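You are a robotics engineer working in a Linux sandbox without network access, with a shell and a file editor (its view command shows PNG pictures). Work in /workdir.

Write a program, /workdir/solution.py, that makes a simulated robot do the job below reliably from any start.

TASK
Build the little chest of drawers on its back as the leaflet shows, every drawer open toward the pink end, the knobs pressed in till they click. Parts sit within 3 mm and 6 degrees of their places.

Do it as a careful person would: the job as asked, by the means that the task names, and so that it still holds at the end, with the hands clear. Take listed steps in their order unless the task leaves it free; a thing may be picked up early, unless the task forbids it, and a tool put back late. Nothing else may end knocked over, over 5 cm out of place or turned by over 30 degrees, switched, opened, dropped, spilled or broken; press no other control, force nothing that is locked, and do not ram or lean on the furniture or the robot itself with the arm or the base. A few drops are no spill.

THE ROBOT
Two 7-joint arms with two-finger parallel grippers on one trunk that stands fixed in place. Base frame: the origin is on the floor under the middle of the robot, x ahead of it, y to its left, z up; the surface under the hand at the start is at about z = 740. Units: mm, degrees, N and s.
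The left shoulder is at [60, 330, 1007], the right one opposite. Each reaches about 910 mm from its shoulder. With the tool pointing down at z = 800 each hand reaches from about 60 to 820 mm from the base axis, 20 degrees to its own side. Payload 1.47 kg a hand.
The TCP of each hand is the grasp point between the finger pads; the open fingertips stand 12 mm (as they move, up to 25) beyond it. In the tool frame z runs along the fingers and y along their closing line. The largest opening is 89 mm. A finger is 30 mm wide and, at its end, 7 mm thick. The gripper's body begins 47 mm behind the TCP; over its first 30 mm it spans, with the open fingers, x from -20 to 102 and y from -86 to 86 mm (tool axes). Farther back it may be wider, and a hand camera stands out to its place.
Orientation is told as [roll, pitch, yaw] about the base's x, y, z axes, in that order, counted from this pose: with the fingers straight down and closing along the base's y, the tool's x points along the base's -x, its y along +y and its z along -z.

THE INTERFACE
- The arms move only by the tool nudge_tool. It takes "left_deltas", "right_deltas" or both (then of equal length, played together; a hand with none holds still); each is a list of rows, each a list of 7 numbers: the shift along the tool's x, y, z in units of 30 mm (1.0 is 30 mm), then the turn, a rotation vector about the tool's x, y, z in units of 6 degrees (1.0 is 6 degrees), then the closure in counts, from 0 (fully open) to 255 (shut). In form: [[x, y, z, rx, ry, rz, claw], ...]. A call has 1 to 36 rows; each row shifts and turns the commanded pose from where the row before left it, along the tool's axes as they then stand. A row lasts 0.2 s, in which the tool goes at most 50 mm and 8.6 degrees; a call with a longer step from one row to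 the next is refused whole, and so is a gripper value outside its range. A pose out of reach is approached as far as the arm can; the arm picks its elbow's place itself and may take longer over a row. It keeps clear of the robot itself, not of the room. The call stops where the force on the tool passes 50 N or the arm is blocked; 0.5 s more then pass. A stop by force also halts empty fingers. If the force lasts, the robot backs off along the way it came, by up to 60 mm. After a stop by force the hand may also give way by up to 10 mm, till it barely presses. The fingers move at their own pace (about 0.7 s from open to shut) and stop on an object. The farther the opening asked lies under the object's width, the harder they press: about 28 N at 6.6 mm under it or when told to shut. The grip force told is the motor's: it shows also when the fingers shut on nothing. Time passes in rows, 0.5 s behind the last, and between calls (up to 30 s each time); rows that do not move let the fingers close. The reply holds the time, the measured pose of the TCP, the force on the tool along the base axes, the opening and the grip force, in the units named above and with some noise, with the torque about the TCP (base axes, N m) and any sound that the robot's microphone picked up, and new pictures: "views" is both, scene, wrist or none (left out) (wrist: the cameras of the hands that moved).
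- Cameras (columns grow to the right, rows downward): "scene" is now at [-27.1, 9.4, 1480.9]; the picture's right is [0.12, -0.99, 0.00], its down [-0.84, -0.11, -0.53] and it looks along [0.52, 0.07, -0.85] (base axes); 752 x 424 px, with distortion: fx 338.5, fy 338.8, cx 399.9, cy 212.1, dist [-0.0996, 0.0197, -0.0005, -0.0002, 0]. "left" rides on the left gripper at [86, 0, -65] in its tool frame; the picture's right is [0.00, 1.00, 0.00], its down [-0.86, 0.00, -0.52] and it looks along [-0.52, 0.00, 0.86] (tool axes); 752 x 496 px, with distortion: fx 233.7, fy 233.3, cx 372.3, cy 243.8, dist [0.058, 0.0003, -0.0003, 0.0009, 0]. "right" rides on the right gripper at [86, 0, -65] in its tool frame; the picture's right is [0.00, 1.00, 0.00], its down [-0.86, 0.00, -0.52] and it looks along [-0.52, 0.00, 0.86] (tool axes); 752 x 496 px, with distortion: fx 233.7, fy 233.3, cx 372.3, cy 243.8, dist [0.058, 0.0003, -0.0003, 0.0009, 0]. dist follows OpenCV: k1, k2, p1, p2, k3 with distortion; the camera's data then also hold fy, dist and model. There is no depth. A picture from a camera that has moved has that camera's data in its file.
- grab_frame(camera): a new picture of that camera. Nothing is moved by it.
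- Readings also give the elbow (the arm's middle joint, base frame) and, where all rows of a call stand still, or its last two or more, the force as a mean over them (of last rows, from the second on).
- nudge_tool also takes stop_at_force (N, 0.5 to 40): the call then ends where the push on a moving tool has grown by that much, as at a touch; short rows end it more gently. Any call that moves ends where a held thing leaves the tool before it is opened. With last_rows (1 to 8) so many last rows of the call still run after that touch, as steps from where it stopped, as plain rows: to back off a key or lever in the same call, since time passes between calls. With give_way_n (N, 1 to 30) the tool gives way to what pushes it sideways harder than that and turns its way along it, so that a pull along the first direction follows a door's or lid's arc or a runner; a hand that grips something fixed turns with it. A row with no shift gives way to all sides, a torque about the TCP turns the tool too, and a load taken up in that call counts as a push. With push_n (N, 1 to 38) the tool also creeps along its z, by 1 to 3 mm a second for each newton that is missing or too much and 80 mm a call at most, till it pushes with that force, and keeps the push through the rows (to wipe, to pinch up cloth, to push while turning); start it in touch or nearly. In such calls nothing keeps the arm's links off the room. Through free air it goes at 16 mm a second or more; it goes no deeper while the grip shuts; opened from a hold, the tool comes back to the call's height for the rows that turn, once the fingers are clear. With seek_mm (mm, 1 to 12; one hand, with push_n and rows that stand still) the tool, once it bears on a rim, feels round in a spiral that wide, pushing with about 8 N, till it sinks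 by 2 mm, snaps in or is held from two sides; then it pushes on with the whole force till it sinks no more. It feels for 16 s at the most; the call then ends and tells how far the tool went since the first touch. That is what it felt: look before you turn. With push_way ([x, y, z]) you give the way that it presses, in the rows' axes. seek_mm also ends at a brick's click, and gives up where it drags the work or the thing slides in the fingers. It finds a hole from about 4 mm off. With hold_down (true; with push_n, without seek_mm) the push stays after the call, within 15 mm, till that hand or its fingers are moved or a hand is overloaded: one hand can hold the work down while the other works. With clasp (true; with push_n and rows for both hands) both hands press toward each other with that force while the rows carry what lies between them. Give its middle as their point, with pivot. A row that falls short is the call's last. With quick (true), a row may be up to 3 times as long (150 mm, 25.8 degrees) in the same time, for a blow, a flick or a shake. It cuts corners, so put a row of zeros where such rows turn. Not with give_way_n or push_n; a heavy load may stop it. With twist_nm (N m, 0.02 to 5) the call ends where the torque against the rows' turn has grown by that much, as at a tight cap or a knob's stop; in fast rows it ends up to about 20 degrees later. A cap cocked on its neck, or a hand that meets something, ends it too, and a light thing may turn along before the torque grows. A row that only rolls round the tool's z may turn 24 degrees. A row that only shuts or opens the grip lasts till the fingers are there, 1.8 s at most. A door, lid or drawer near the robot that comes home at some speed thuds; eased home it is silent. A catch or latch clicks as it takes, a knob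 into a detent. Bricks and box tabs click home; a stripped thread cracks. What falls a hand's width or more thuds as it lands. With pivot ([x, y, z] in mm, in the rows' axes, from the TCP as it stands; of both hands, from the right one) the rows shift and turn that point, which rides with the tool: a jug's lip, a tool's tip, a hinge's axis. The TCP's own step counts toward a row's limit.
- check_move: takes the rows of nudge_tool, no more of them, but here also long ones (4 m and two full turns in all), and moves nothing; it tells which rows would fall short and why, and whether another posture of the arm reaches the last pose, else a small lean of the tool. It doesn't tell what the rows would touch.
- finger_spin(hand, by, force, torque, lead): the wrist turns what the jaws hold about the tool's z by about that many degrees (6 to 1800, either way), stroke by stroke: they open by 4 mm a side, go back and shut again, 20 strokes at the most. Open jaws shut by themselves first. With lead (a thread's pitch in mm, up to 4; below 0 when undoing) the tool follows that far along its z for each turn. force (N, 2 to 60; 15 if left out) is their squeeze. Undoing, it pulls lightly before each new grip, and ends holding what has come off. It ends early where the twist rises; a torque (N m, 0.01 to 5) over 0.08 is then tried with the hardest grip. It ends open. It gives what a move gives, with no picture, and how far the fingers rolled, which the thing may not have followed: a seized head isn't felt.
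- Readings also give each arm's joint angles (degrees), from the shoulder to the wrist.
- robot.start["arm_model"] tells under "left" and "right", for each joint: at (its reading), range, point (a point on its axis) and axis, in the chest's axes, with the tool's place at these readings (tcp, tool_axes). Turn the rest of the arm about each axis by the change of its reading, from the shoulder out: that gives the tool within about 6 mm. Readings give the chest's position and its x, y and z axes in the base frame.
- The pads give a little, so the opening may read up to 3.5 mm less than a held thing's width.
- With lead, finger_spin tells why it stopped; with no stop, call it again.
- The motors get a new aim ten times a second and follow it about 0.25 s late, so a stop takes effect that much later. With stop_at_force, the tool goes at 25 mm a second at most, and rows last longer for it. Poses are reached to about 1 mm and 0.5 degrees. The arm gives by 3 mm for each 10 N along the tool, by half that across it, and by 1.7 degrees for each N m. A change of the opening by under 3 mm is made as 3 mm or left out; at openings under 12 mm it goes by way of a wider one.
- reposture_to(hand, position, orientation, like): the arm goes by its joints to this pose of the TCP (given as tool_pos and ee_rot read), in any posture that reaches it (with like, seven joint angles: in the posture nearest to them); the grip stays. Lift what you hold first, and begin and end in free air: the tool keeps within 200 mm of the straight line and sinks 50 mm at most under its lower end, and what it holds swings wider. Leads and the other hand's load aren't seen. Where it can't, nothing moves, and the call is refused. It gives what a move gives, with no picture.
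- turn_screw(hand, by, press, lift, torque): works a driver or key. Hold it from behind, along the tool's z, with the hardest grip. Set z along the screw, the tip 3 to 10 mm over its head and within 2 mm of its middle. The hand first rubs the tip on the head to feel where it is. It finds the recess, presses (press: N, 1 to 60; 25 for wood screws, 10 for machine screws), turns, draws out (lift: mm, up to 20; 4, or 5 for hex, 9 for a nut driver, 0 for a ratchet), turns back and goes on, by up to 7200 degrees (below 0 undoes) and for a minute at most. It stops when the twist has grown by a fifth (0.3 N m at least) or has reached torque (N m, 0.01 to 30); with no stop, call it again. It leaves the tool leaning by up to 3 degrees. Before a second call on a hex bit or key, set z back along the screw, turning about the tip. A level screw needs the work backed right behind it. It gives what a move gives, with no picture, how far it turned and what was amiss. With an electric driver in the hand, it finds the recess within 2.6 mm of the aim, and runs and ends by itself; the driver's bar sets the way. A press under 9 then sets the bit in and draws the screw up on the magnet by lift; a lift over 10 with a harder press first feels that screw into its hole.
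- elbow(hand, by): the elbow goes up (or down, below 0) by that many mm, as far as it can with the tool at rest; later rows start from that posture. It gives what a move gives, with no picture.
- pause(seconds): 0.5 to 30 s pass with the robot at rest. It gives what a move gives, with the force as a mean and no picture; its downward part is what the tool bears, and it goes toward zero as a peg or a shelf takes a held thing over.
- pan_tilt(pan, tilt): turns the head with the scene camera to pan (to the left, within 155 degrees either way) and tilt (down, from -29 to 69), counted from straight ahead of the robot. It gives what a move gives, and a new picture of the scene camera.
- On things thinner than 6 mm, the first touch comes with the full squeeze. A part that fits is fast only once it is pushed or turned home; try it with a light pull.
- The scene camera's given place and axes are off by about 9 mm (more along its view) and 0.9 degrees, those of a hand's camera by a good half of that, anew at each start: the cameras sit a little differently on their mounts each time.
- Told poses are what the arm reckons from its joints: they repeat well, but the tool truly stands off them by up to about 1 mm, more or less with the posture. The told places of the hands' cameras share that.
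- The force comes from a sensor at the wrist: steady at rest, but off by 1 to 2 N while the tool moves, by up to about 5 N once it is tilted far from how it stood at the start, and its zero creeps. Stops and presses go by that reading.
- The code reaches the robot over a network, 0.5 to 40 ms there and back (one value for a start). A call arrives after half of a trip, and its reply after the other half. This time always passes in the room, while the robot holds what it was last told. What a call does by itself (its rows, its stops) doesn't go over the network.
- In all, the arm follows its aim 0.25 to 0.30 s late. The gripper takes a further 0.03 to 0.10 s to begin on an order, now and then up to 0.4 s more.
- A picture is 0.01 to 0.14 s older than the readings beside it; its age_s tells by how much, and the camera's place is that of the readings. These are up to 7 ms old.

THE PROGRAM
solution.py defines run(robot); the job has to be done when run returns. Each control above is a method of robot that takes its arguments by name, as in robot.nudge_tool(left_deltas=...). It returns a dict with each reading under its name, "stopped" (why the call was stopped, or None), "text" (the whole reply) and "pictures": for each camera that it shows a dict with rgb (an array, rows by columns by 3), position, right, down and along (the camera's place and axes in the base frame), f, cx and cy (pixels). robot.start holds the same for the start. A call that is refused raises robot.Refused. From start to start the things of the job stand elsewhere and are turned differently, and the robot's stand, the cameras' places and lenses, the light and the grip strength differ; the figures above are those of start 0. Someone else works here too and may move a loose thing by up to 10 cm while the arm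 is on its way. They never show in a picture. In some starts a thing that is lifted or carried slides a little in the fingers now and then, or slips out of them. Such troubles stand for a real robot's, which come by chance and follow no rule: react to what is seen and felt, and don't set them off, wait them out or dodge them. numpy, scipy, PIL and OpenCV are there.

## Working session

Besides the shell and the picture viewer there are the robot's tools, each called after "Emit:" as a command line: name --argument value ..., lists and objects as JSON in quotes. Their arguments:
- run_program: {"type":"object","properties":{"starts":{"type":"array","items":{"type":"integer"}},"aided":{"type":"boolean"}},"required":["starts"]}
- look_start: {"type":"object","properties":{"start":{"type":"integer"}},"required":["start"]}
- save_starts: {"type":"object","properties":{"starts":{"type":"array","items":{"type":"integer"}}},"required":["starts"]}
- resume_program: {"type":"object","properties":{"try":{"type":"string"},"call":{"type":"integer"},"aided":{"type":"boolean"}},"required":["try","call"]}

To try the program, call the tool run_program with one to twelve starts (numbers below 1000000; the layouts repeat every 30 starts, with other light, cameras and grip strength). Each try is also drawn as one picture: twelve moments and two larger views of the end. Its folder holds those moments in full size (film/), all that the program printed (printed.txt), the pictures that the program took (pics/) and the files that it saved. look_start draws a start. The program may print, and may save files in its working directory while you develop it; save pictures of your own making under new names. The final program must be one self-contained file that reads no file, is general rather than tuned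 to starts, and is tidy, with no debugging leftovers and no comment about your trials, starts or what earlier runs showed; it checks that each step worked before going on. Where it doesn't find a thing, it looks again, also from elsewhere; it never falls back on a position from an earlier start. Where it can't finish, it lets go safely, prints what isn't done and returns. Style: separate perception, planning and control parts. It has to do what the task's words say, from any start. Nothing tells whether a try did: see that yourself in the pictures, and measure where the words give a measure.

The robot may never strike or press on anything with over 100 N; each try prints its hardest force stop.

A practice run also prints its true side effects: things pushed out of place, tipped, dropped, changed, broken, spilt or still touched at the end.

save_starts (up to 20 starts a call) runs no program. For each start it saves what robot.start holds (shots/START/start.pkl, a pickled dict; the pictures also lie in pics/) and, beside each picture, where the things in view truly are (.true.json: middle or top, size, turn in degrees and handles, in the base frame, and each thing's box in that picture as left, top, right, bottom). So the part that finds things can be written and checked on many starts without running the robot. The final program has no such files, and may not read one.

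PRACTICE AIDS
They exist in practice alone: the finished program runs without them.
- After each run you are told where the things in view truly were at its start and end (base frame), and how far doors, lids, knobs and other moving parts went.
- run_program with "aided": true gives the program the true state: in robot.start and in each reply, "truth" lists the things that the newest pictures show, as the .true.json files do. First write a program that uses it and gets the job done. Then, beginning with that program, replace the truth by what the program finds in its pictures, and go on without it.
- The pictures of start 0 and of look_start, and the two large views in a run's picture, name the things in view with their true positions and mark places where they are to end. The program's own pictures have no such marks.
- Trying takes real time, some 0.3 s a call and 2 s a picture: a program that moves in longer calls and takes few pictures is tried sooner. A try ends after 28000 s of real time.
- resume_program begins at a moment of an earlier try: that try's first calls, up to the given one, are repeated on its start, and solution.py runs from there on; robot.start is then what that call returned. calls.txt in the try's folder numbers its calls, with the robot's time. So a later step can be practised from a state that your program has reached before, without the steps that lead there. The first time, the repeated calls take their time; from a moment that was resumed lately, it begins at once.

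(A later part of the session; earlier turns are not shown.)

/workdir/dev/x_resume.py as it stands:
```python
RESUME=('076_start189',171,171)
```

View /workdir/v/ends.png

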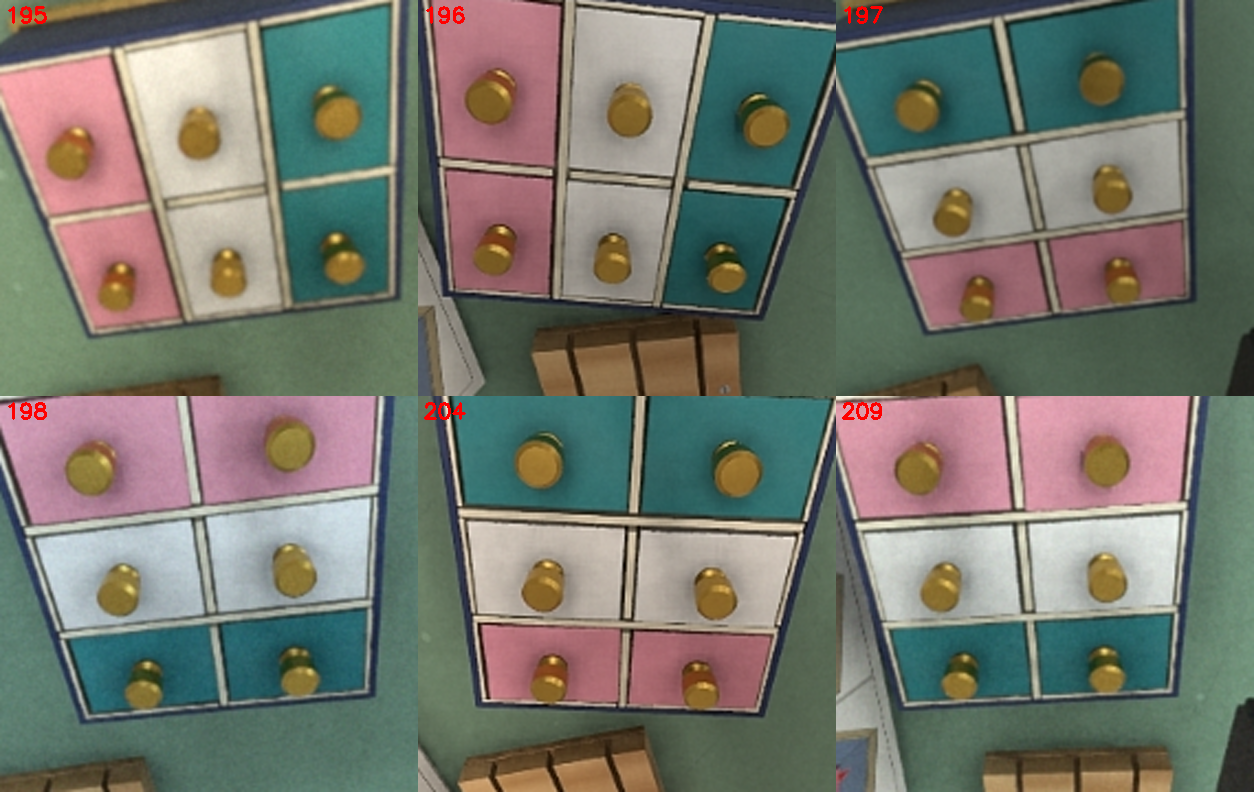

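Emit:
run_program --starts '[199,200,201,202,203,205]'

```text
start 199: the program ran to its end; ended at 1563 s after 773 calls; force stops 0; side effects: none; picture: runs/080_start199/film.png
truly, at the start (base frame, mm): gold chest back middle [550.0, 180.0, 748.0], turned 4.0 degrees; blue chest sleeve middle [433.0, 365.0, 770.0], turned -27.0 degrees; two-slot divider middle [589.0, 350.0, 776.0], turned -90.0 degrees; one-slot divider middle [626.0, 350.0, 776.0], turned -90.0 degrees; one-slot divider middle [662.0, 350.0, 776.0], turned -90.0 degrees; pink little drawer middle [451.0, 36.0, 770.0], turned 53.0 degrees; pink little drawer middle [520.0, 15.0, 770.0], turned -94.0 degrees; white little drawer middle [504.0, -154.0, 770.0], turned -95.0 degrees; white little drawer middle [588.0, -26.0, 770.0], turned 162.0 degrees; teal little drawer middle [378.0, -56.0, 770.0], turned 70.0 degrees; teal little drawer middle [590.0, -134.0, 770.0], turned -122.0 degrees; drawer knob middle [699.0, 237.0, 747.0], turned 68.0 degrees; drawer knob middle [584.0, 53.0, 747.0], turned -19.0 degrees; drawer knob middle [691.0, 85.0, 747.0], turned -174.0 degrees; drawer knob middle [666.0, 122.0, 747.0], turned -71.0 degrees; drawer knob middle [696.0, 180.0, 747.0], turned 63.0 degrees
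truly, at the end (base frame, mm): gold chest back middle [550.0, 180.0, 748.0], turned 5.0 degrees; blue chest sleeve middle [550.0, 179.0, 773.0], turned -175.0 degrees; two-slot divider middle [550.0, 179.0, 773.0], turned 95.0 degrees; one-slot divider middle [552.0, 158.0, 773.0], turned 5.0 degrees; one-slot divider middle [548.0, 201.0, 773.0], turned 5.0 degrees; pink little drawer middle [583.0, 139.0, 773.0], turned 5.0 degrees; pink little drawer middle [524.0, 133.0, 773.0], turned 5.0 degrees; white little drawer middle [520.0, 176.0, 773.0], turned 4.0 degrees; white little drawer middle [580.0, 181.0, 773.0], turned 5.0 degrees; teal little drawer middle [575.0, 224.0, 773.0], turned 5.0 degrees; teal little drawer middle [590.0, -134.0, 770.0], turned -122.0 degrees; drawer knob middle [699.0, 237.0, 747.0], turned 68.0 degrees; drawer knob middle [584.0, 53.0, 747.0], turned -19.0 degrees; drawer knob middle [691.0, 85.0, 747.0], turned -174.0 degrees; drawer knob middle [666.0, 122.0, 747.0], turned -71.0 degrees; drawer knob middle [696.0, 180.0, 747.0], turned 63.0 degrees
Setback: the teal drawer is not where it was
Setback: the teal drawer is not where it was
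Setback: the teal drawer is not where it was
Setback: the teal drawer is not where it was
Setback: the teal drawer is not where it was
Setback: the teal drawer is not where it was
Setback: the teal drawer is not where it was
Setback: the teal drawer is not where it was
Setback: the teal drawer is not where it was
Setback: the teal drawer is not where it was
Setback: the teal drawer is not where it was
Setback: the teal drawer is not where it was
Setback: the teal drawer is not where it was
Setback: the teal drawer is not where it was
Setback: the teal drawer is not where it was
Setback: the teal drawer is not where it was
Setback: the teal drawer is not where it was
Setback: the teal drawer is not where it was
Setback: the teal drawer is not where it was
Setback: the teal drawer is not where it was
Not built in: teal drawer, knob, knob, knob, knob, knob, knob.

start 200: the program ran to its end; ended at 1009 s after 571 calls; force stops 0; side effects: none; picture: runs/080_start200/film.png
truly, at the start (base frame, mm): gold chest back middle [420.0, 208.0, 748.0], turned -107.0 degrees; blue chest sleeve middle [346.0, 408.0, 770.0], turned 84.0 degrees; two-slot divider middle [489.0, 400.0, 776.0], turned -90.0 degrees; one-slot divider middle [526.0, 400.0, 776.0], turned -90.0 degrees; one-slot divider middle [562.0, 400.0, 776.0], turned -90.0 degrees; pink little drawer middle [287.0, 68.0, 770.0], turned -129.0 degrees; pink little drawer middle [481.0, 63.0, 770.0], turned -26.0 degrees; white little drawer middle [319.0, -15.0, 770.0], turned -110.0 degrees; white little drawer middle [403.0, 1.0, 770.0], turned -105.0 degrees; teal little drawer middle [286.0, -117.0, 770.0], turned -110.0 degrees; teal little drawer middle [467.0, -100.0, 770.0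], turned -90.0 degrees; drawer knob middle [364.0, -98.0, 747.0], turned 152.0 degrees; drawer knob middle [514.0, -92.0, 747.0], turned 70.0 degrees; drawer knob middle [564.0, 309.0, 747.0], turned 116.0 degrees; drawer knob middle [564.0, 198.0, 747.0], turned 17.0 degrees; drawer knob middle [433.0, -159.0, 747.0], turned -9.0 degrees
truly, at the end (base frame, mm): gold chest back middle [421.0, 207.0, 748.0], turned -107.0 degrees; blue chest sleeve middle [422.0, 207.0, 773.0], turned 73.0 degrees; two-slot divider middle [422.0, 207.0, 773.0], turned -17.0 degrees; one-slot divider middle [443.0, 201.0, 773.0], turned -107.0 degrees; one-slot divider middle [402.0, 213.0, 773.0], turned -107.0 degrees; pink little drawer middle [472.0, 222.0, 773.0], turned 73.0 degrees; pink little drawer middle [455.0, 165.0, 773.0], turned 73.0 degrees; white little drawer middle [432.0, 236.0, 773.0], turned 73.0 degrees; white little drawer middle [414.0, 178.0, 773.0], turned 73.0 degrees; teal little drawer middle [391.0, 248.0, 773.0], turned 73.0 degrees; teal little drawer middle [373.0, 190.0, 773.0], turned 73.0 degrees; drawer knob middle [373.0, 190.0, 808.0], turned -62.0 degrees; drawer knob middle [455.0, 165.0, 808.0], turned -58.0 degrees; drawer knob middle [472.0, 222.0, 808.0], turned -76.0 degrees; drawer knob middle [414.0, 178.0, 808.0], turned -74.0 degrees; drawer knob middle [391.0, 248.0, 808.0], turned -151.0 degrees
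Setback: the pink drawer is not where it was
The chest is built.

start 201: the program ran to its end; ended at 960 s after 540 calls; force stops 0; side effects: none; picture: runs/080_start201/film.png
truly, at the start (base frame, mm): gold chest back middle [583.0, 211.0, 748.0], turned -95.0 degrees; blue chest sleeve middle [449.0, 386.0, 770.0], turned 62.0 degrees; two-slot divider middle [589.0, 400.0, 776.0], turned -90.0 degrees; one-slot divider middle [626.0, 400.0, 776.0], turned -90.0 degrees; one-slot divider middle [662.0, 400.0, 776.0], turned -90.0 degrees; pink little drawer middle [410.0, 103.0, 770.0], turned -20.0 degrees; pink little drawer middle [500.0, 66.0, 770.0], turned -104.0 degrees; white little drawer middle [425.0, -4.0, 770.0], turned 9.0 degrees; white little drawer middle [550.0, -40.0, 770.0], turned -31.0 degrees; teal little drawer middle [453.0, -119.0, 770.0], turned -109.0 degrees; teal little drawer middle [517.0, -111.0, 770.0], turned -91.0 degrees; drawer knob middle [765.0, -33.0, 747.0], turned -178.0 degrees; drawer knob middle [468.0, -185.0, 747.0], turned 17.0 degrees; drawer knob middle [592.0, 73.0, 747.0], turned -141.0 degrees; drawer knob middle [713.0, -97.0, 747.0], turned -13.0 degrees; drawer knob middle [683.0, -196.0, 747.0], turned -12.0 degrees
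truly, at the end (base frame, mm): gold chest back middle [584.0, 211.0, 748.0], turned -95.0 degrees; blue chest sleeve middle [585.0, 211.0, 773.0], turned 85.0 degrees; two-slot divider middle [585.0, 211.0, 773.0], turned 175.0 degrees; one-slot divider middle [564.0, 213.0, 773.0], turned -95.0 degrees; one-slot divider middle [606.0, 209.0, 773.0], turned 85.0 degrees; pink little drawer middle [629.0, 236.0, 773.0], turned 85.0 degrees; pink little drawer middle [625.0, 178.0, 773.0], turned 86.0 degrees; white little drawer middle [587.0, 241.0, 773.0], turned 86.0 degrees; white little drawer middle [583.0, 182.0, 773.0], turned 85.0 degrees; teal little drawer middle [539.0, 185.0, 773.0], turned -95.0 degrees; teal little drawer middle [545.0, 244.0, 773.0], turned 85.0 degrees; drawer knob middle [545.0, 244.0, 808.0], turned -165.0 degrees; drawer knob middle [629.0, 236.0, 808.0], turned -93.0 degrees; drawer knob middle [625.0, 178.0, 808.0], turned -105.0 degrees; drawer knob middle [583.0, 182.0, 808.0], turned -79.0 degrees; drawer knob middle [587.0, 241.0, 808.0], turned 177.0 degrees
truly, parts that move: brown postal box right front ear turns from 90 (shut) to 0 (open) degrees: 0 at the start, 0 to 0 on the way, 0 at the end
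The chest is built.

start 202: the program ran to its end; ended at 1129 s after 658 calls; force stops 0; side effects: none; picture: runs/080_start202/film.png
truly, at the start (base frame, mm): gold chest back middle [539.0, 204.0, 748.0], turned 102.0 degrees; blue chest sleeve middle [454.0, 377.0, 770.0], turned 177.0 degrees; two-slot divider middle [589.0, 400.0, 776.0], turned -90.0 degrees; one-slot divider middle [626.0, 400.0, 776.0], turned -90.0 degrees; one-slot divider middle [662.0, 400.0, 776.0], turned -90.0 degrees; pink little drawer middle [374.0, 106.0, 770.0], turned 110.0 degrees; pink little drawer middle [461.0, 60.0, 770.0], turned -63.0 degrees; white little drawer middle [395.0, -26.0, 770.0], turned -68.0 degrees; white little drawer middle [514.0, -38.0, 770.0], turned -99.0 degrees; teal little drawer middle [475.0, -135.0, 770.0], turned -73.0 degrees; teal little drawer middle [598.0, -27.0, 770.0], turned -113.0 degrees; drawer knob middle [784.0, -78.0, 747.0], turned 10.0 degrees; drawer knob middle [682.0, 212.0, 747.0], turned 174.0 degrees; drawer knob middle [615.0, 33.0, 747.0], turned -72.0 degrees; drawer knob middle [661.0, 271.0, 747.0], turned 117.0 degrees; drawer knob middle [592.0, -146.0, 747.0], turned -12.0 degrees
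truly, at the end (base frame, mm): gold chest back middle [544.0, 205.0, 748.0], turned 102.0 degrees; blue chest sleeve middle [544.0, 205.0, 773.0], turned 102.0 degrees; two-slot divider middle [545.0, 205.0, 773.0], turned -168.0 degrees; one-slot divider middle [566.0, 209.0, 773.0], turned -78.0 degrees; one-slot divider middle [524.0, 201.0, 773.0], turned -78.0 degrees; pink little drawer middle [594.0, 184.0, 773.0], turned 102.0 degrees; pink little drawer middle [581.0, 243.0, 773.0], turned 102.0 degrees; white little drawer middle [552.0, 176.0, 773.0], turned 102.0 degrees; white little drawer middle [539.0, 234.0, 773.0], turned 102.0 degrees; teal little drawer middle [497.0, 226.0, 773.0], turned 102.0 degrees; teal little drawer middle [510.0, 167.0, 773.0], turned 102.0 degrees; drawer knob middle [552.0, 176.0, 808.0], turned -43.0 degrees; drawer knob middle [539.0, 234.0, 808.0], turned 142.0 degrees; drawer knob middle [497.0, 226.0, 808.0], turned -165.0 degrees; drawer knob middle [594.0, 184.0, 808.0], turned -93.0 degrees; drawer knob middle [581.0, 243.0, 808.0], turned -76.0 degrees
The chest is built.

start 203: the program ran to its end; ended at 1084 s after 600 calls; force stops 0; side effects: none; picture: runs/080_start203/film.png
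truly, at the start (base frame, mm): gold chest back middle [451.0, 122.0, 748.0], turned 61.0 degrees; blue chest sleeve middle [328.0, 342.0, 770.0], turned 64.0 degrees; two-slot divider middle [489.0, 300.0, 776.0], turned -90.0 degrees; one-slot divider middle [526.0, 300.0, 776.0], turned -90.0 degrees; one-slot divider middle [562.0, 300.0, 776.0], turned -90.0 degrees; pink little drawer middle [305.0, 81.0, 770.0], turned -87.0 degrees; pink little drawer middle [413.0, -26.0, 770.0], turned -112.0 degrees; white little drawer middle [298.0, -70.0, 770.0], turned -79.0 degrees; white little drawer middle [423.0, -115.0, 770.0], turned -143.0 degrees; teal little drawer middle [266.0, -164.0, 770.0], turned -124.0 degrees; teal little drawer middle [366.0, -223.0, 770.0], turned -61.0 degrees; drawer knob middle [469.0, -209.0, 747.0], turned -65.0 degrees; drawer knob middle [490.0, -86.0, 747.0], turned 154.0 degrees; drawer knob middle [594.0, 28.0, 747.0], turned -75.0 degrees; drawer knob middle [508.0, -191.0, 747.0], turned 37.0 degrees; drawer knob middle [352.0, -12.0, 747.0], turned 91.0 degrees
truly, at the end (base frame, mm): gold chest back middle [456.0, 123.0, 748.0], turned 61.0 degrees; blue chest sleeve middle [456.0, 123.0, 773.0], turned 61.0 degrees; two-slot divider middle [456.0, 123.0, 773.0], turned -29.0 degrees; one-slot divider middle [437.0, 133.0, 773.0], turned 61.0 degrees; one-slot divider middle [475.0, 112.0, 773.0], turned -119.0 degrees; pink little drawer middle [480.0, 76.0, 773.0], turned 61.0 degrees; pink little drawer middle [508.0, 127.0, 773.0], turned 61.0 degrees; white little drawer middle [442.0, 97.0, 773.0], turned 61.0 degrees; white little drawer middle [471.0, 148.0, 773.0], turned 61.0 degrees; teal little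 drawer middle [403.0, 118.0, 773.0], turned 61.0 degrees; teal little drawer middle [432.0, 170.0, 773.0], turned 61.0 degrees; drawer knob middle [432.0, 170.0, 808.0], turned 176.0 degrees; drawer knob middle [480.0, 76.0, 808.0], turned -103.0 degrees; drawer knob middle [442.0, 97.0, 808.0], turned -87.0 degrees; drawer knob middle [508.0, 127.0, 808.0], turned -91.0 degrees; drawer knob middle [403.0, 118.0, 808.0], turned -56.0 degrees
Setback: the teal drawer is not where it was
Setback: the knob does not find its hole
The chest is built.

start 205: the program ran to its end; ended at 3134 s after 1618 calls; force stops 0; side effects: none; picture: runs/080_start205/film.png
truly, at the start (base frame, mm): gold chest back middle [383.0, 123.0, 748.0], turned -113.0 degrees; blue chest sleeve middle [361.0, 359.0, 770.0], turned 7.0 degrees; two-slot divider middle [489.0, 300.0, 776.0], turned -90.0 degrees; one-slot divider middle [526.0, 300.0, 776.0], turned -90.0 degrees; one-slot divider middle [562.0, 300.0, 776.0], turned -90.0 degrees; pink little drawer middle [360.0, -45.0, 770.0], turned -100.0 degrees; pink little drawer middle [435.0, -31.0, 770.0], turned -46.0 degrees; white little drawer middle [281.0, -35.0, 770.0], turned -68.0 degrees; white little drawer middle [341.0, -127.0, 770.0], turned -103.0 degrees; teal little drawer middle [290.0, -239.0, 770.0], turned -66.0 degrees; teal little drawer middle [368.0, -222.0, 770.0], turned 30.0 degrees; drawer knob middle [594.0, -106.0, 747.0], turned -58.0 degrees; drawer knob middle [654.0, -185.0, 747.0], turned -128.0 degrees; drawer knob middle [408.0, -152.0, 747.0], turned -97.0 degrees; drawer knob middle [700.0, -182.0, 747.0], turned 125.0 degrees; drawer knob middle [472.0, -158.0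, 747.0], turned -160.0 degrees
truly, at the end (base frame, mm): gold chest back middle [385.0, 125.0, 748.0], turned -113.0 degrees; blue chest sleeve middle [385.0, 125.0, 773.0], turned 67.0 degrees; two-slot divider middle [386.0, 125.0, 773.0], turned -23.0 degrees; one-slot divider middle [366.0, 134.0, 773.0], turned -113.0 degrees; one-slot divider middle [405.0, 117.0, 773.0], turned 67.0 degrees; pink little drawer middle [414.0, 80.0, 773.0], turned 67.0 degrees; pink little drawer middle [436.0, 136.0, 773.0], turned 68.0 degrees; white little drawer middle [375.0, 97.0, 773.0], turned 67.0 degrees; white little drawer middle [397.0, 152.0, 773.0], turned 68.0 degrees; teal little drawer middle [357.0, 170.0, 773.0], turned 67.0 degrees; teal little drawer middle [335.0, 114.0, 773.0], turned 67.0 degrees; drawer knob middle [594.0, -106.0, 747.0], turned -58.0 degrees; drawer knob middle [654.0, -185.0, 747.0], turned -128.0 degrees; drawer knob middle [408.0, -152.0, 747.0], turned -97.0 degrees; drawer knob middle [700.0, -182.0, 747.0], turned 125.0 degrees; drawer knob middle [393.0, -66.0, 747.0], turned -91.0 degrees
Setback: the white drawer is not where it was
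Setback: the chest is not where it was
Setback: the right arm was stopped on its way: stopped (right hand): the held thing left the tool; the commanded pose is now the measured one
Setback: the chest is not where it was
Setback: the chest is not where it was
Setback: the chest is not where it was
Setback: the chest is not where it was
Setback: the chest is not where it was
Setback: the chest is not where it was
Setback: the chest is not where it was
Setback: the chest is not where it was
Setback: the chest is not where it was
Setback: the chest is not where it was
Setback: the chest is not where it was
Setback: the chest is not where it was
Setback: the chest is not where it was
Setback: the chest is not where it was
Setback: the chest is not where it was
Setback: the chest is not where it was
Setback: the chest is not where it was
Setback: the chest is not where it was
Setback: the chest is not where it was
Not built in: knob, knob, knob, knob, knob.
```

```bash
cd /workdir && wc -l src/*.py && cat dev/mk.sh && cat dev/hdr.py && cat dev/sv.py && ls dev
```

```text
    17 src/00_head.py
   156 src/10_geometry.py
   250 src/20_models.py
   106 src/25_world.py
   251 src/30_pictures.py
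   104 src/35_room.py
   213 src/40_parts.py
   125 src/42_fallen.py
   384 src/45_tracking.py
   183 src/50_motion_planning.py
   516 src/60_move_planning.py
   185 src/70_control.py
   201 src/80_job.py
   334 src/85_fitter.py
   113 src/90_job.py
  3138 total
#!/bin/bash
# dev build; mk.sh [run key] builds for resuming there and prints the call to resume at
cd /workdir
if [ -n "$1" ]; then
c=$(python3 -c "
import pickle
t=pickle.load(open('runs/$1/state.pkl','rb'))['states'][$2]['readings']['time_s']
print(min((abs(float(l.split()[1])-t),int(l.split()[0])) for l in open('runs/$1/calls.txt') if l.split()[0].isdigit())[1])")
echo "RESUME=('$1',$2,$c)" > dev/x_resume.py; echo call $c; ./build.sh dev/x_resume.py dev/x_common.py dev/x_log.py "${@:3}"; else ./build.sh dev/x_common.py dev/x_log.py "${@:3}"; fi
exec(open('/workdir/dev/pv.py').read().split("if __name__")[0]+"class FR:"+open('/workdir/dev/pv.py').read().split("class FR:")[1])
# replays the survey on a run's raw pictures
exec(open('/workdir/dev/tmp_t1.py').read().split('\n')[0])
import resource
_P,_=open_run('runs/051_start133');_ref={n:_P[i] for n,i in (('scene',3),('left',4),('right',9))}
_ST=list(pickle.load(open('runs/051_start133/state.pkl','rb'))['states'].values())[0]['readings']
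def prepare(run):
    fs=[f[:-5] for f in sorted(glob.glob(f'runs/{run}/pics/*.json'),key=lambda f:(int(os.path.basename(f).split('_')[0]),f)) if 'true' not in f]
    job=Job(FR(_ST));cams=job.cams=dict(scene=job.rig.head,left=job.rig.hands[0].camera,right=job.rig.hands[1].camera)
    def pic(f,opening=89):
        n=f.split('_')[-1];p=Picture(vt.load(f),cams[n]);r=_ref[n];p.index=os.path.basename(f)
        if n=='scene': p.screens=r.screens
        else: p.tool=p.told@inverse(r.told)@r.tool;p.screens=(finger_boxes(opening)+PALM).grown(1.0).moved(p.tool)
        return p
    job.head=fs[3].endswith('scene');n=4 if job.head else 6
    job.fs=fs;job.survey_files=fs[n:n+11];job.load=pic
    rest=iter(job.survey_files);s=job.scout
    job.rig.first_pictures=lambda:[pic(f) for f in (fs[2],fs[0],fs[1])[0 if job.head else 1:]];s.overview=lambda:[pic(f) for f in fs[3:n]];s.view=lambda *a:[pic(next(rest))]
    job.pic=lambda i,o=89:pic([f for f in fs if int(os.path.basename(f).split('_')[0])==i][0],o)
    return job
def replay(run):
    job=prepare(run);job.scout.survey();return job
def cached(run):
    job=prepare(run);c=pickle.load(open(f'cache/{run}.pkl','rb'));w=job.world
    for k,cam in job.cams.items(): cam.correction,cam.table_colour=c['cams'][k]
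    for t,(k,col,F,pl,lost) in zip(w.things,c['things']): t.pose,t.place,t.lost=F,pl,lost
    w.extent=c['extent'];w.fixtures=Boxes(*c['fixtures']);return job
def rss(): return round(resource.getrusage(0).ru_maxrss/1e3)
a1.py
a2.py
a3.py
base.py
brittle.py
c1.py
cov.py
cov2.py
cov3.py
divstat.py
edit.py
ends.py
final_candidate_1.py
g1.py
hdr.py
hops.sh
k15.py
k16.py
k174.pkl
last_dev_solution.py
lg.sh
m1.py
m2.py
m3.py
m4.py
m5.py
mk.sh
p1.py
p2.py
p3.py
p4.py
p5.py
p6.py
p7.py
p8.py
pv.py
r1.py
r2.py
r3.py
r4.py
raw.py
solution_11of12.py
solution_12of12.py
solution_final_a.py
solution_final_b.py
solution_final_c.py
solution_final_d.py
src_final_a
src_final_c
sum.sh
sv.py
t1.py
t2.py
t3.py
t4.py
t5.py
t6.py
tmp_t1.py
vt.py
x1.py
x2.py
x_common.py
x_log.py
x_nohead.py
x_r164.py
x_r174.py
x_r179.py
x_rack.py
x_resume.py
x_stop.py
x_survey_only.py
xe.py
xi.py
xkin.py
xlib.py
xs.py
zoomat.py
```

```bash
cd /workdir && grep -n "^class \|^def \|    def " src/*.py | awk -F: '{print $1":"$2":"$3}' | sed 's/src\///' | cut -c1-110 | head -330
```

```text
10_geometry.py:10:def unit(v)
10_geometry.py:15:def wrap(angle, period=360.0)
10_geometry.py:19:def rotation(vector)
10_geometry.py:24:def rotation_vector(matrix)
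10_geometry.py:28:def pose(position=(0, 0, 0), axes=None)
10_geometry.py:36:def shift(x=0.0, y=0.0, z=0.0)
10_geometry.py:40:def turn(x=0.0, y=0.0, z=0.0)
10_geometry.py:44:def flat_pose(x, y, z, yaw)
10_geometry.py:48:def glide(heading, length)
10_geometry.py:53:def twist(values)
10_geometry.py:58:def twists(rows)
10_geometry.py:64:def inverse(frame)
10_geometry.py:68:def rigid(frame)
10_geometry.py:74:def apply(frame, points)
10_geometry.py:78:def apply_each(frames, points)
10_geometry.py:83:def raised(frame, height)
10_geometry.py:87:def yaw_of(frame)
10_geometry.py:91:def roll_pitch_yaw(axes)
10_geometry.py:97:def gap(a, b)
10_geometry.py:102:class Boxes
10_geometry.py:105:    def __init__(self, frames=(), halves=())
10_geometry.py:110:    def spanning(*spans)
10_geometry.py:115:    def __add__(self, other)
10_geometry.py:118:    def moved(self, frame)
10_geometry.py:121:    def grown(self, margin)
10_geometry.py:124:    def corners(self)
10_geometry.py:128:    def _local(self, points)
10_geometry.py:131:    def distance(self, points)
10_geometry.py:138:    def reach(self, eye, points)
10_geometry.py:149:    def surface(self, spacing)
20_models.py:26:def loop(a, b, z)
20_models.py:31:def posts(a, b, z0, z1)
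20_models.py:35:def wire_box(a, b, z0, z1)
20_models.py:39:def walls(a, b, inner_a, inner_b, z0, z1)
20_models.py:44:class Shape
20_models.py:49:    def __init__(self, boxes, lines, spacing=3.0, coarseness=12.0, pieces=None)
20_models.py:67:def back_shape()
20_models.py:72:def sleeve_shape()
20_models.py:88:def divider_shape(length, slots, slot_span)
20_models.py:103:def drawer_shape()
20_models.py:114:def knob_shape()
20_models.py:137:def fingertip(opening)
20_models.py:142:def finger_boxes(opening)
20_models.py:150:def finger_points()
20_models.py:163:def hand_shape(opening)
20_models.py:179:class Arm
20_models.py:182:    def __init__(self, model, chest)
20_models.py:197:    def _turns(axis, angles)
20_models.py:200:    def links(self, joints)
20_models.py:212:    def body(self, joints)
20_models.py:219:    def postures(self, tool, margin=8.0)
25_world.py:3:class Thing
25_world.py:9:    def __init__(self, kind, frame, colour=None, lost=False)
25_world.py:13:    def __str__(self)
25_world.py:17:    def middle(self)
25_world.py:21:    def skin(self)
25_world.py:25:class World
25_world.py:28:    def __init__(self)
25_world.py:34:    def on_table(self, points, margin=0.0)
25_world.py:38:    def find(self, kind)
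25_world.py:41:    def loose(self, *kinds)
25_world.py:45:    def chest(self)
25_world.py:50:    def base(self)
25_world.py:54:    def seat(self, place)
25_world.py:58:    def places_for(self, thing)
25_world.py:72:    def place_reached(self, thing, frame)
25_world.py:82:    def solids(self, skip=(), coarse=False, near=None, above=-math.inf)
25_world.py:92:    def beside(self, thing, reach)
25_world.py:100:    def distance(self, points, solids, clutter=True)
30_pictures.py:7:def sample(image, pixels)
30_pictures.py:33:class Camera
30_pictures.py:36:    def __init__(self)
30_pictures.py:40:    def balance(self, logs)
30_pictures.py:51:class Picture
30_pictures.py:54:    def __init__(self, data, camera, tool=None, screens=None)
30_pictures.py:69:    def frame(self)
30_pictures.py:73:    def eye(self)
30_pictures.py:76:    def project(self, points, frame=None)
30_pictures.py:88:    def rays(self, pixels)
30_pictures.py:95:    def on_level(self, pixels, height)
30_pictures.py:100:    def inside(self, pixels, margin=4)
30_pictures.py:104:    def shows(self, points, screens=None)
30_pictures.py:113:    def cover(self, boxes)
30_pictures.py:125:    def open_pixels(self, boxes)
30_pictures.py:133:    def witness(self, points, paints, open_pixels)
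30_pictures.py:139:    def painted(self, pixels, paints)
30_pictures.py:151:    def edge_strength(self, pixels, normals, blur=0.0)
30_pictures.py:164:class Outline
30_pictures.py:167:    def __init__(self, picture, shape, frame, screens=None)
30_pictures.py:180:    def strength(self, frames)
30_pictures.py:184:    def match(self, frame, reach)
30_pictures.py:204:    def errors(self, frame, camera_frame=None)
30_pictures.py:209:def minimise(errors, weights, spread, start=None, rounds=4, tolerance=0.5)
30_pictures.py:225:def search_pose(pictures, shape, frame, pivot, ranges, screens=None)
30_pictures.py:235:def fit_pose(pictures, shape, frame, pivot, spread, screens=None, prior=None)
30_pictures.py:246:        def errors(v, outlines=outlines)
35_room.py:10:class Grid
35_room.py:13:    def __init__(self, cell, x=(160.0, 1000.0), y=(-640.0, 680.0))
35_room.py:18:    def around(centre, reach, cell)
35_room.py:22:    def at(self, height)
35_room.py:27:def tally(pictures, points, paints, boxes)
35_room.py:33:def leaflet_over(cells)
35_room.py:45:def measure_room(pictures)
35_room.py:64:def distances_to(mask)
35_room.py:74:class Clutter
35_room.py:77:    def __init__(self, pictures, world)
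35_room.py:83:    def add(self, pictures, world)
35_room.py:100:    def distance(self, points)
40_parts.py:20:def paints_of(kind, colour=None)
40_parts.py:25:def nearest_views(pictures, point, count, radius=0.0)
40_parts.py:32:def match_silhouette(pictures, shape, paints, frame, reach, yaws, others, cell=None)
40_parts.py:63:def likely_spots(pictures, shape, paints, rest, world, others, count)
40_parts.py:79:def search(pictures, shape, paints, rests, world, skip, tries)
40_parts.py:93:def rack_spots(pictures, world, others)
40_parts.py:100:def side_by_side(first, second)
40_parts.py:107:def top_edges(pictures, spot, others, count, reach=120)
40_parts.py:147:def find_hole(picture, place, reach)
40_parts.py:149:    def patch(centre, radius, cell)
40_parts.py:174:def centred_on_top(picture, frame)
40_parts.py:186:def calibrate_on_holes(pictures, drawers)
40_parts.py:192:    def unpack(v)
40_parts.py:202:        def errors(v, sightings=sightings)
42_fallen.py:7:class Witness
42_fallen.py:10:    def __init__(self, picture, paints, known)
42_fallen.py:22:    def _sight(self, points)
42_fallen.py:27:    def paint_at(self, points)
42_fallen.py:32:    def score(self, shape, frames, blur)
42_fallen.py:45:def hull_edges(shape)
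42_fallen.py:54:def painted_space(witnesses, near, reach, cell)
42_fallen.py:62:def tumbled_poses(witnesses, shape, near, reach)
42_fallen.py:70:    def rated(frames, blur)
42_fallen.py:75:    def best_distinct(frames, scores, count, apart)
42_fallen.py:103:def knob_poses(witnesses, near, reach)
42_fallen.py:118:def levelled(frame, shape, anyhow=False)
45_tracking.py:7:def spun(frame, shape, axis)
45_tracking.py:12:def face_unevenness(pictures, frame, side, screens)
45_tracking.py:26:def shows_hole(pictures, frame, screens)
45_tracking.py:38:    def light(points)
45_tracking.py:45:def slot_contrast(pictures, kind, frame, screens)
45_tracking.py:61:def rim_poses(seat)
45_tracking.py:68:def sagging_fit(pictures, thing, pivot, screens)
45_tracking.py:80:class Tracker
45_tracking.py:83:    def __init__(self, world)
45_tracking.py:86:    def _mates(self, thing)
45_tracking.py:90:    def _screens(self, thing, frame)
45_tracking.py:99:    def _fit(self, thing, frame, pictures, wide=1.0)
45_tracking.py:104:            def match(start, reach, yaws, cell)
45_tracking.py:118:    def _fit_freely(self, thing, frame, witnesses)
45_tracking.py:128:    def _turned_right(self, thing, frame, pictures)
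45_tracking.py:134:        def merit(option)
45_tracking.py:151:    def _moved(self, thing, frame)
45_tracking.py:159:    def _looks(self, thing)
45_tracking.py:165:    def in_view(self, thing, picture)
45_tracking.py:169:    def upside_down(self, divider, picture)
45_tracking.py:177:    def follow(self, thing, pictures)
45_tracking.py:192:    def candidates(self, thing, pictures, rests=None, tries=4)
45_tracking.py:201:    def seek(self, thing, pictures, rests=None)
45_tracking.py:212:    def _is_another(self, thing, frame)
45_tracking.py:219:    def seek_anyhow(self, thing, pictures, near, reach)
45_tracking.py:223:        def nearby(frame)
45_tracking.py:244:    def seek_in_rack(self, dividers, pictures)
45_tracking.py:262:    def _place_rack(self, boards)
45_tracking.py:266:    def _find_ends(self, boards, pictures)
45_tracking.py:272:    def tell_apart(self, boards, pictures)
45_tracking.py:286:    def glimpse(self, thing, pictures)
45_tracking.py:292:    def follow_chest(self, pictures)
45_tracking.py:302:    def align(self, picture)
45_tracking.py:311:    def opening_for(self, thing, place, picture)
45_tracking.py:331:    def height_over_seat(self, thing, pictures)
45_tracking.py:348:    def on_rim(self, sleeve, pictures)
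45_tracking.py:356:    def held_pose(self, thing, pictures, opening)
50_motion_planning.py:9:def tool_down(x, y, z, yaw)
50_motion_planning.py:13:def backed(tool, distance)
50_motion_planning.py:17:def vantage(point, yaw, height, slant)
50_motion_planning.py:22:def posture_cost(joints)
50_motion_planning.py:24:    def beyond(values, limit)
50_motion_planning.py:33:class MotionPlanner
50_motion_planning.py:38:    def __init__(self, world, hands)
50_motion_planning.py:42:    def room_for(self, shape, frame, skip=(), clutter=True)
50_motion_planning.py:54:    def room_for_hand(self, tools, opening, skip=(), clutter=True)
50_motion_planning.py:57:    def room_aloft(self, tools, opening, skip)
50_motion_planning.py:62:    def other(self, hand)
50_motion_planning.py:66:    def _outline(tools, opening, cargo)
50_motion_planning.py:73:    def room_for_arm(self, hand, joints, opening, cargo=None, whole=False)
50_motion_planning.py:83:        def apart(points, sizes, others, other_sizes)
50_motion_planning.py:98:    def stance(self, hand, tools, opening=WIDEST, cargo=None, beside=False)
50_motion_planning.py:118:    def lookout(self, hand, point, yaw, height, slant)
50_motion_planning.py:126:    def side_view(self, hand, board, leaning)
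50_motion_planning.py:141:    def toucher(self, point)
50_motion_planning.py:145:        def cost(hand, tool)
50_motion_planning.py:151:    def route(self, hand, goal, attempt=0)
50_motion_planning.py:156:        def steps(a, b, size)
50_motion_planning.py:159:        def free(stops)
50_motion_planning.py:165:        def lifted(joints, height)
50_motion_planning.py:169:        def candidates()
60_move_planning.py:9:class Grip
60_move_planning.py:15:    def __init__(self, tool, width, opening, cost=0.0, short=None, bears=False)
60_move_planning.py:20:def pinch(point, yaw, width, depth, lean=0.0)
60_move_planning.py:25:def centred(held, meant)
60_move_planning.py:32:def actual_grip(hand, meant)
60_move_planning.py:37:def sleeve_grips()
60_move_planning.py:43:def divider_grips(places)
60_move_planning.py:49:def drawer_grips()
60_move_planning.py:57:def box_grips(shape)
60_move_planning.py:62:        def tool(along, depth)
60_move_planning.py:72:def low_pinch(rest, yaw, width, point, lean, inset)
60_move_planning.py:79:def knob_grips()
60_move_planning.py:103:def go_together(first, second)
60_move_planning.py:112:def rests_for_relay(thing)
60_move_planning.py:119:def as_held(thing, grip)
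60_move_planning.py:124:def touches(thing)
60_move_planning.py:138:def pushes(thing, heading)
60_move_planning.py:151:def prods(yaw, lean, rake)
60_move_planning.py:168:def cramp(room)
60_move_planning.py:173:class Move
60_move_planning.py:179:    def __init__(self, action, cost, thing, hand, grip, place=None, spot=None, second=
60_move_planning.py:185:class MovePlanner
60_move_planning.py:188:    def __init__(self, world, motion)
60_move_planning.py:192:    def _stance_cost(self, hand, first, last, opening)
60_move_planning.py:199:    def _takes(self, thing, frame, grips, hands=None, daring=False, slack=math.inf)
60_move_planning.py:221:    def _least_take(self, thing, frame)
60_move_planning.py:224:    def _take_after_slide(self, thing, frame)
60_move_planning.py:232:    def _build_cost(self, thing, hand, grip, place)
60_move_planning.py:241:    def _knob_outlook(self, thing, places)
60_move_planning.py:253:        def rest(filled)
60_move_planning.py:259:    def _builder(self, thing)
60_move_planning.py:266:        def best(hand, grip)
60_move_planning.py:273:    def _spots(self, thing)
60_move_planning.py:287:    def _relay(self, thing, builder, takes)
60_move_planning.py:309:    def _perch(self, thing, takes)
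60_move_planning.py:323:    def _meeting(self, thing, giver, first, second)
60_move_planning.py:347:    def _handover(self, thing, builder, takes)
60_move_planning.py:349:        def passes(giver, first, grips)
60_move_planning.py:368:    def _headings(self, thing)
60_move_planning.py:376:    def _slides(self, thing, heading)
60_move_planning.py:397:    def _prods(self, knob, heading)
60_move_planning.py:415:    def _drag(self, thing)
60_move_planning.py:421:        def ways(heading)
60_move_planning.py:428:        def least_room(grip, heading, length)
60_move_planning.py:433:        def slide(heading, length, limit)
60_move_planning.py:457:    def _make_room(self, thing)
60_move_planning.py:473:    def _cheapest(moves)
60_move_planning.py:476:    def next_move(self, things)
60_move_planning.py:496:    def onward(self, thing, hand, grip)
60_move_planning.py:506:    def putting_away(self, thing, hand, grip)
70_control.py:7:class Failed(Exception)
70_control.py:11:class Refused(Failed)
70_control.py:15:class Rig
70_control.py:18:    def __init__(self, robot)
70_control.py:23:    def call(self, control, **arguments)
70_control.py:36:    def clicked(self)
70_control.py:39:    def screens(self, but=None)
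70_control.py:49:    def _from_head(self, pictures)
70_control.py:54:    def first_pictures(self)
70_control.py:58:    def turn_head(self, pan, tilt)
70_control.py:66:class Hand
70_control.py:69:    def __init__(self, rig, side)
70_control.py:78:    def _reading(self, name)
70_control.py:82:    def tool(self)
70_control.py:87:    def joints(self)
70_control.py:91:    def opening(self)
70_control.py:95:    def force(self)
70_control.py:99:    def cargo(self)
70_control.py:102:    def height_over(self, frame)
70_control.py:105:    def _play(self, rows, **options)
70_control.py:112:    def move(self, *targets, step=25.0, rest=0, **options)
70_control.py:131:    def go(self, target, **options)
70_control.py:137:    def corrected(self, target)
70_control.py:141:    def hold(self, thing, grip)
70_control.py:144:    def _aim_after_stop(self, reason, frames)
70_control.py:155:    def press(self, force, rows=3, along=np.zeros(3), **options)
70_control.py:164:    def set_opening(self, opening)
70_control.py:168:    def reposture(self, joints, target=None)
70_control.py:176:    def picture(self, data)
70_control.py:180:    def look(self)
80_job.py:7:class Scout
80_job.py:10:    def __init__(self, rig, world, motion)
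80_job.py:13:    def _stride(self, hand, joints, tool=None)
80_job.py:26:    def _drive(self, hand, joints, tool=None)
80_job.py:37:    def park(self, hand)
80_job.py:43:    def travel(self, hand, tool, then=(), alone=True)
80_job.py:53:    def view(self, hand, point, yaw, height, slant=0.3)
80_job.py:64:    def close_views(self, point, yaws, height, slant=0.3)
80_job.py:71:    def watch(self, hand, board)
80_job.py:80:    def overview(self)
80_job.py:89:    def _measure_room(self, pictures, margin)
80_job.py:95:    def survey(self)
80_job.py:113:        def middle(things)
80_job.py:140:    def survey_rack(self)
80_job.py:153:    def survey_knobs(self)
80_job.py:166:    def _stations(self, thing)
80_job.py:176:    def _found_in(self, thing, pictures, near, reach)
80_job.py:187:    def look_for(self, thing)
85_fitter.py:7:def spiral(count, pitch)
85_fitter.py:12:class Fitter
85_fitter.py:15:    def __init__(self, scout)
85_fitter.py:18:    def _find_again(self, thing, picture)
85_fitter.py:30:    def _shut_on(hand, thing, grip)
85_fitter.py:36:    def take(self, move)
85_fitter.py:64:    def _holds(move)
85_fitter.py:67:    def _check_hold(self, move)
85_fitter.py:72:    def _measure_hold(self, move)
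85_fitter.py:84:    def _let_go(hand, grip)
85_fitter.py:88:    def set_down(self, move)
85_fitter.py:106:    def leave_below(self, move)
85_fitter.py:115:    def drag(self, move)
85_fitter.py:133:    def hand_over(self, move)
85_fitter.py:163:    def _follow_chest(self, pictures)
85_fitter.py:168:    def _aim_at_seat(self, move)
85_fitter.py:178:    def _line_up(self, move, tool, dodge)
85_fitter.py:186:    def _lower(self, move, tool)
85_fitter.py:202:    def _slide_in(self, move, tool)
85_fitter.py:218:    def _click_in(self, move, tool)
85_fitter.py:242:    def press_home(self, thing)
85_fitter.py:261:    def _check_sleeve(self, pictures)
85_fitter.py:268:    def _check_seated(self, thing, pictures)
85_fitter.py:276:    def build_in(self, move)
85_fitter.py:297:    def adopt(self, thing)
85_fitter.py:304:    def inspect(self, *kinds)
85_fitter.py:313:    def carry_out(self, move)
85_fitter.py:324:    def withdraw(self, move)
90_job.py:10:class Job
90_job.py:13:    def __init__(self, robot)
90_job.py:20:    def _held(self)
90_job.py:23:    def _plan(self, things)
90_job.py:31:    def _step(self, things)
90_job.py:51:    def _stage(self, kind)
90_job.py:74:    def build(self)
90_job.py:86:    def clear_away(self)
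90_job.py:99:def run(robot)
```

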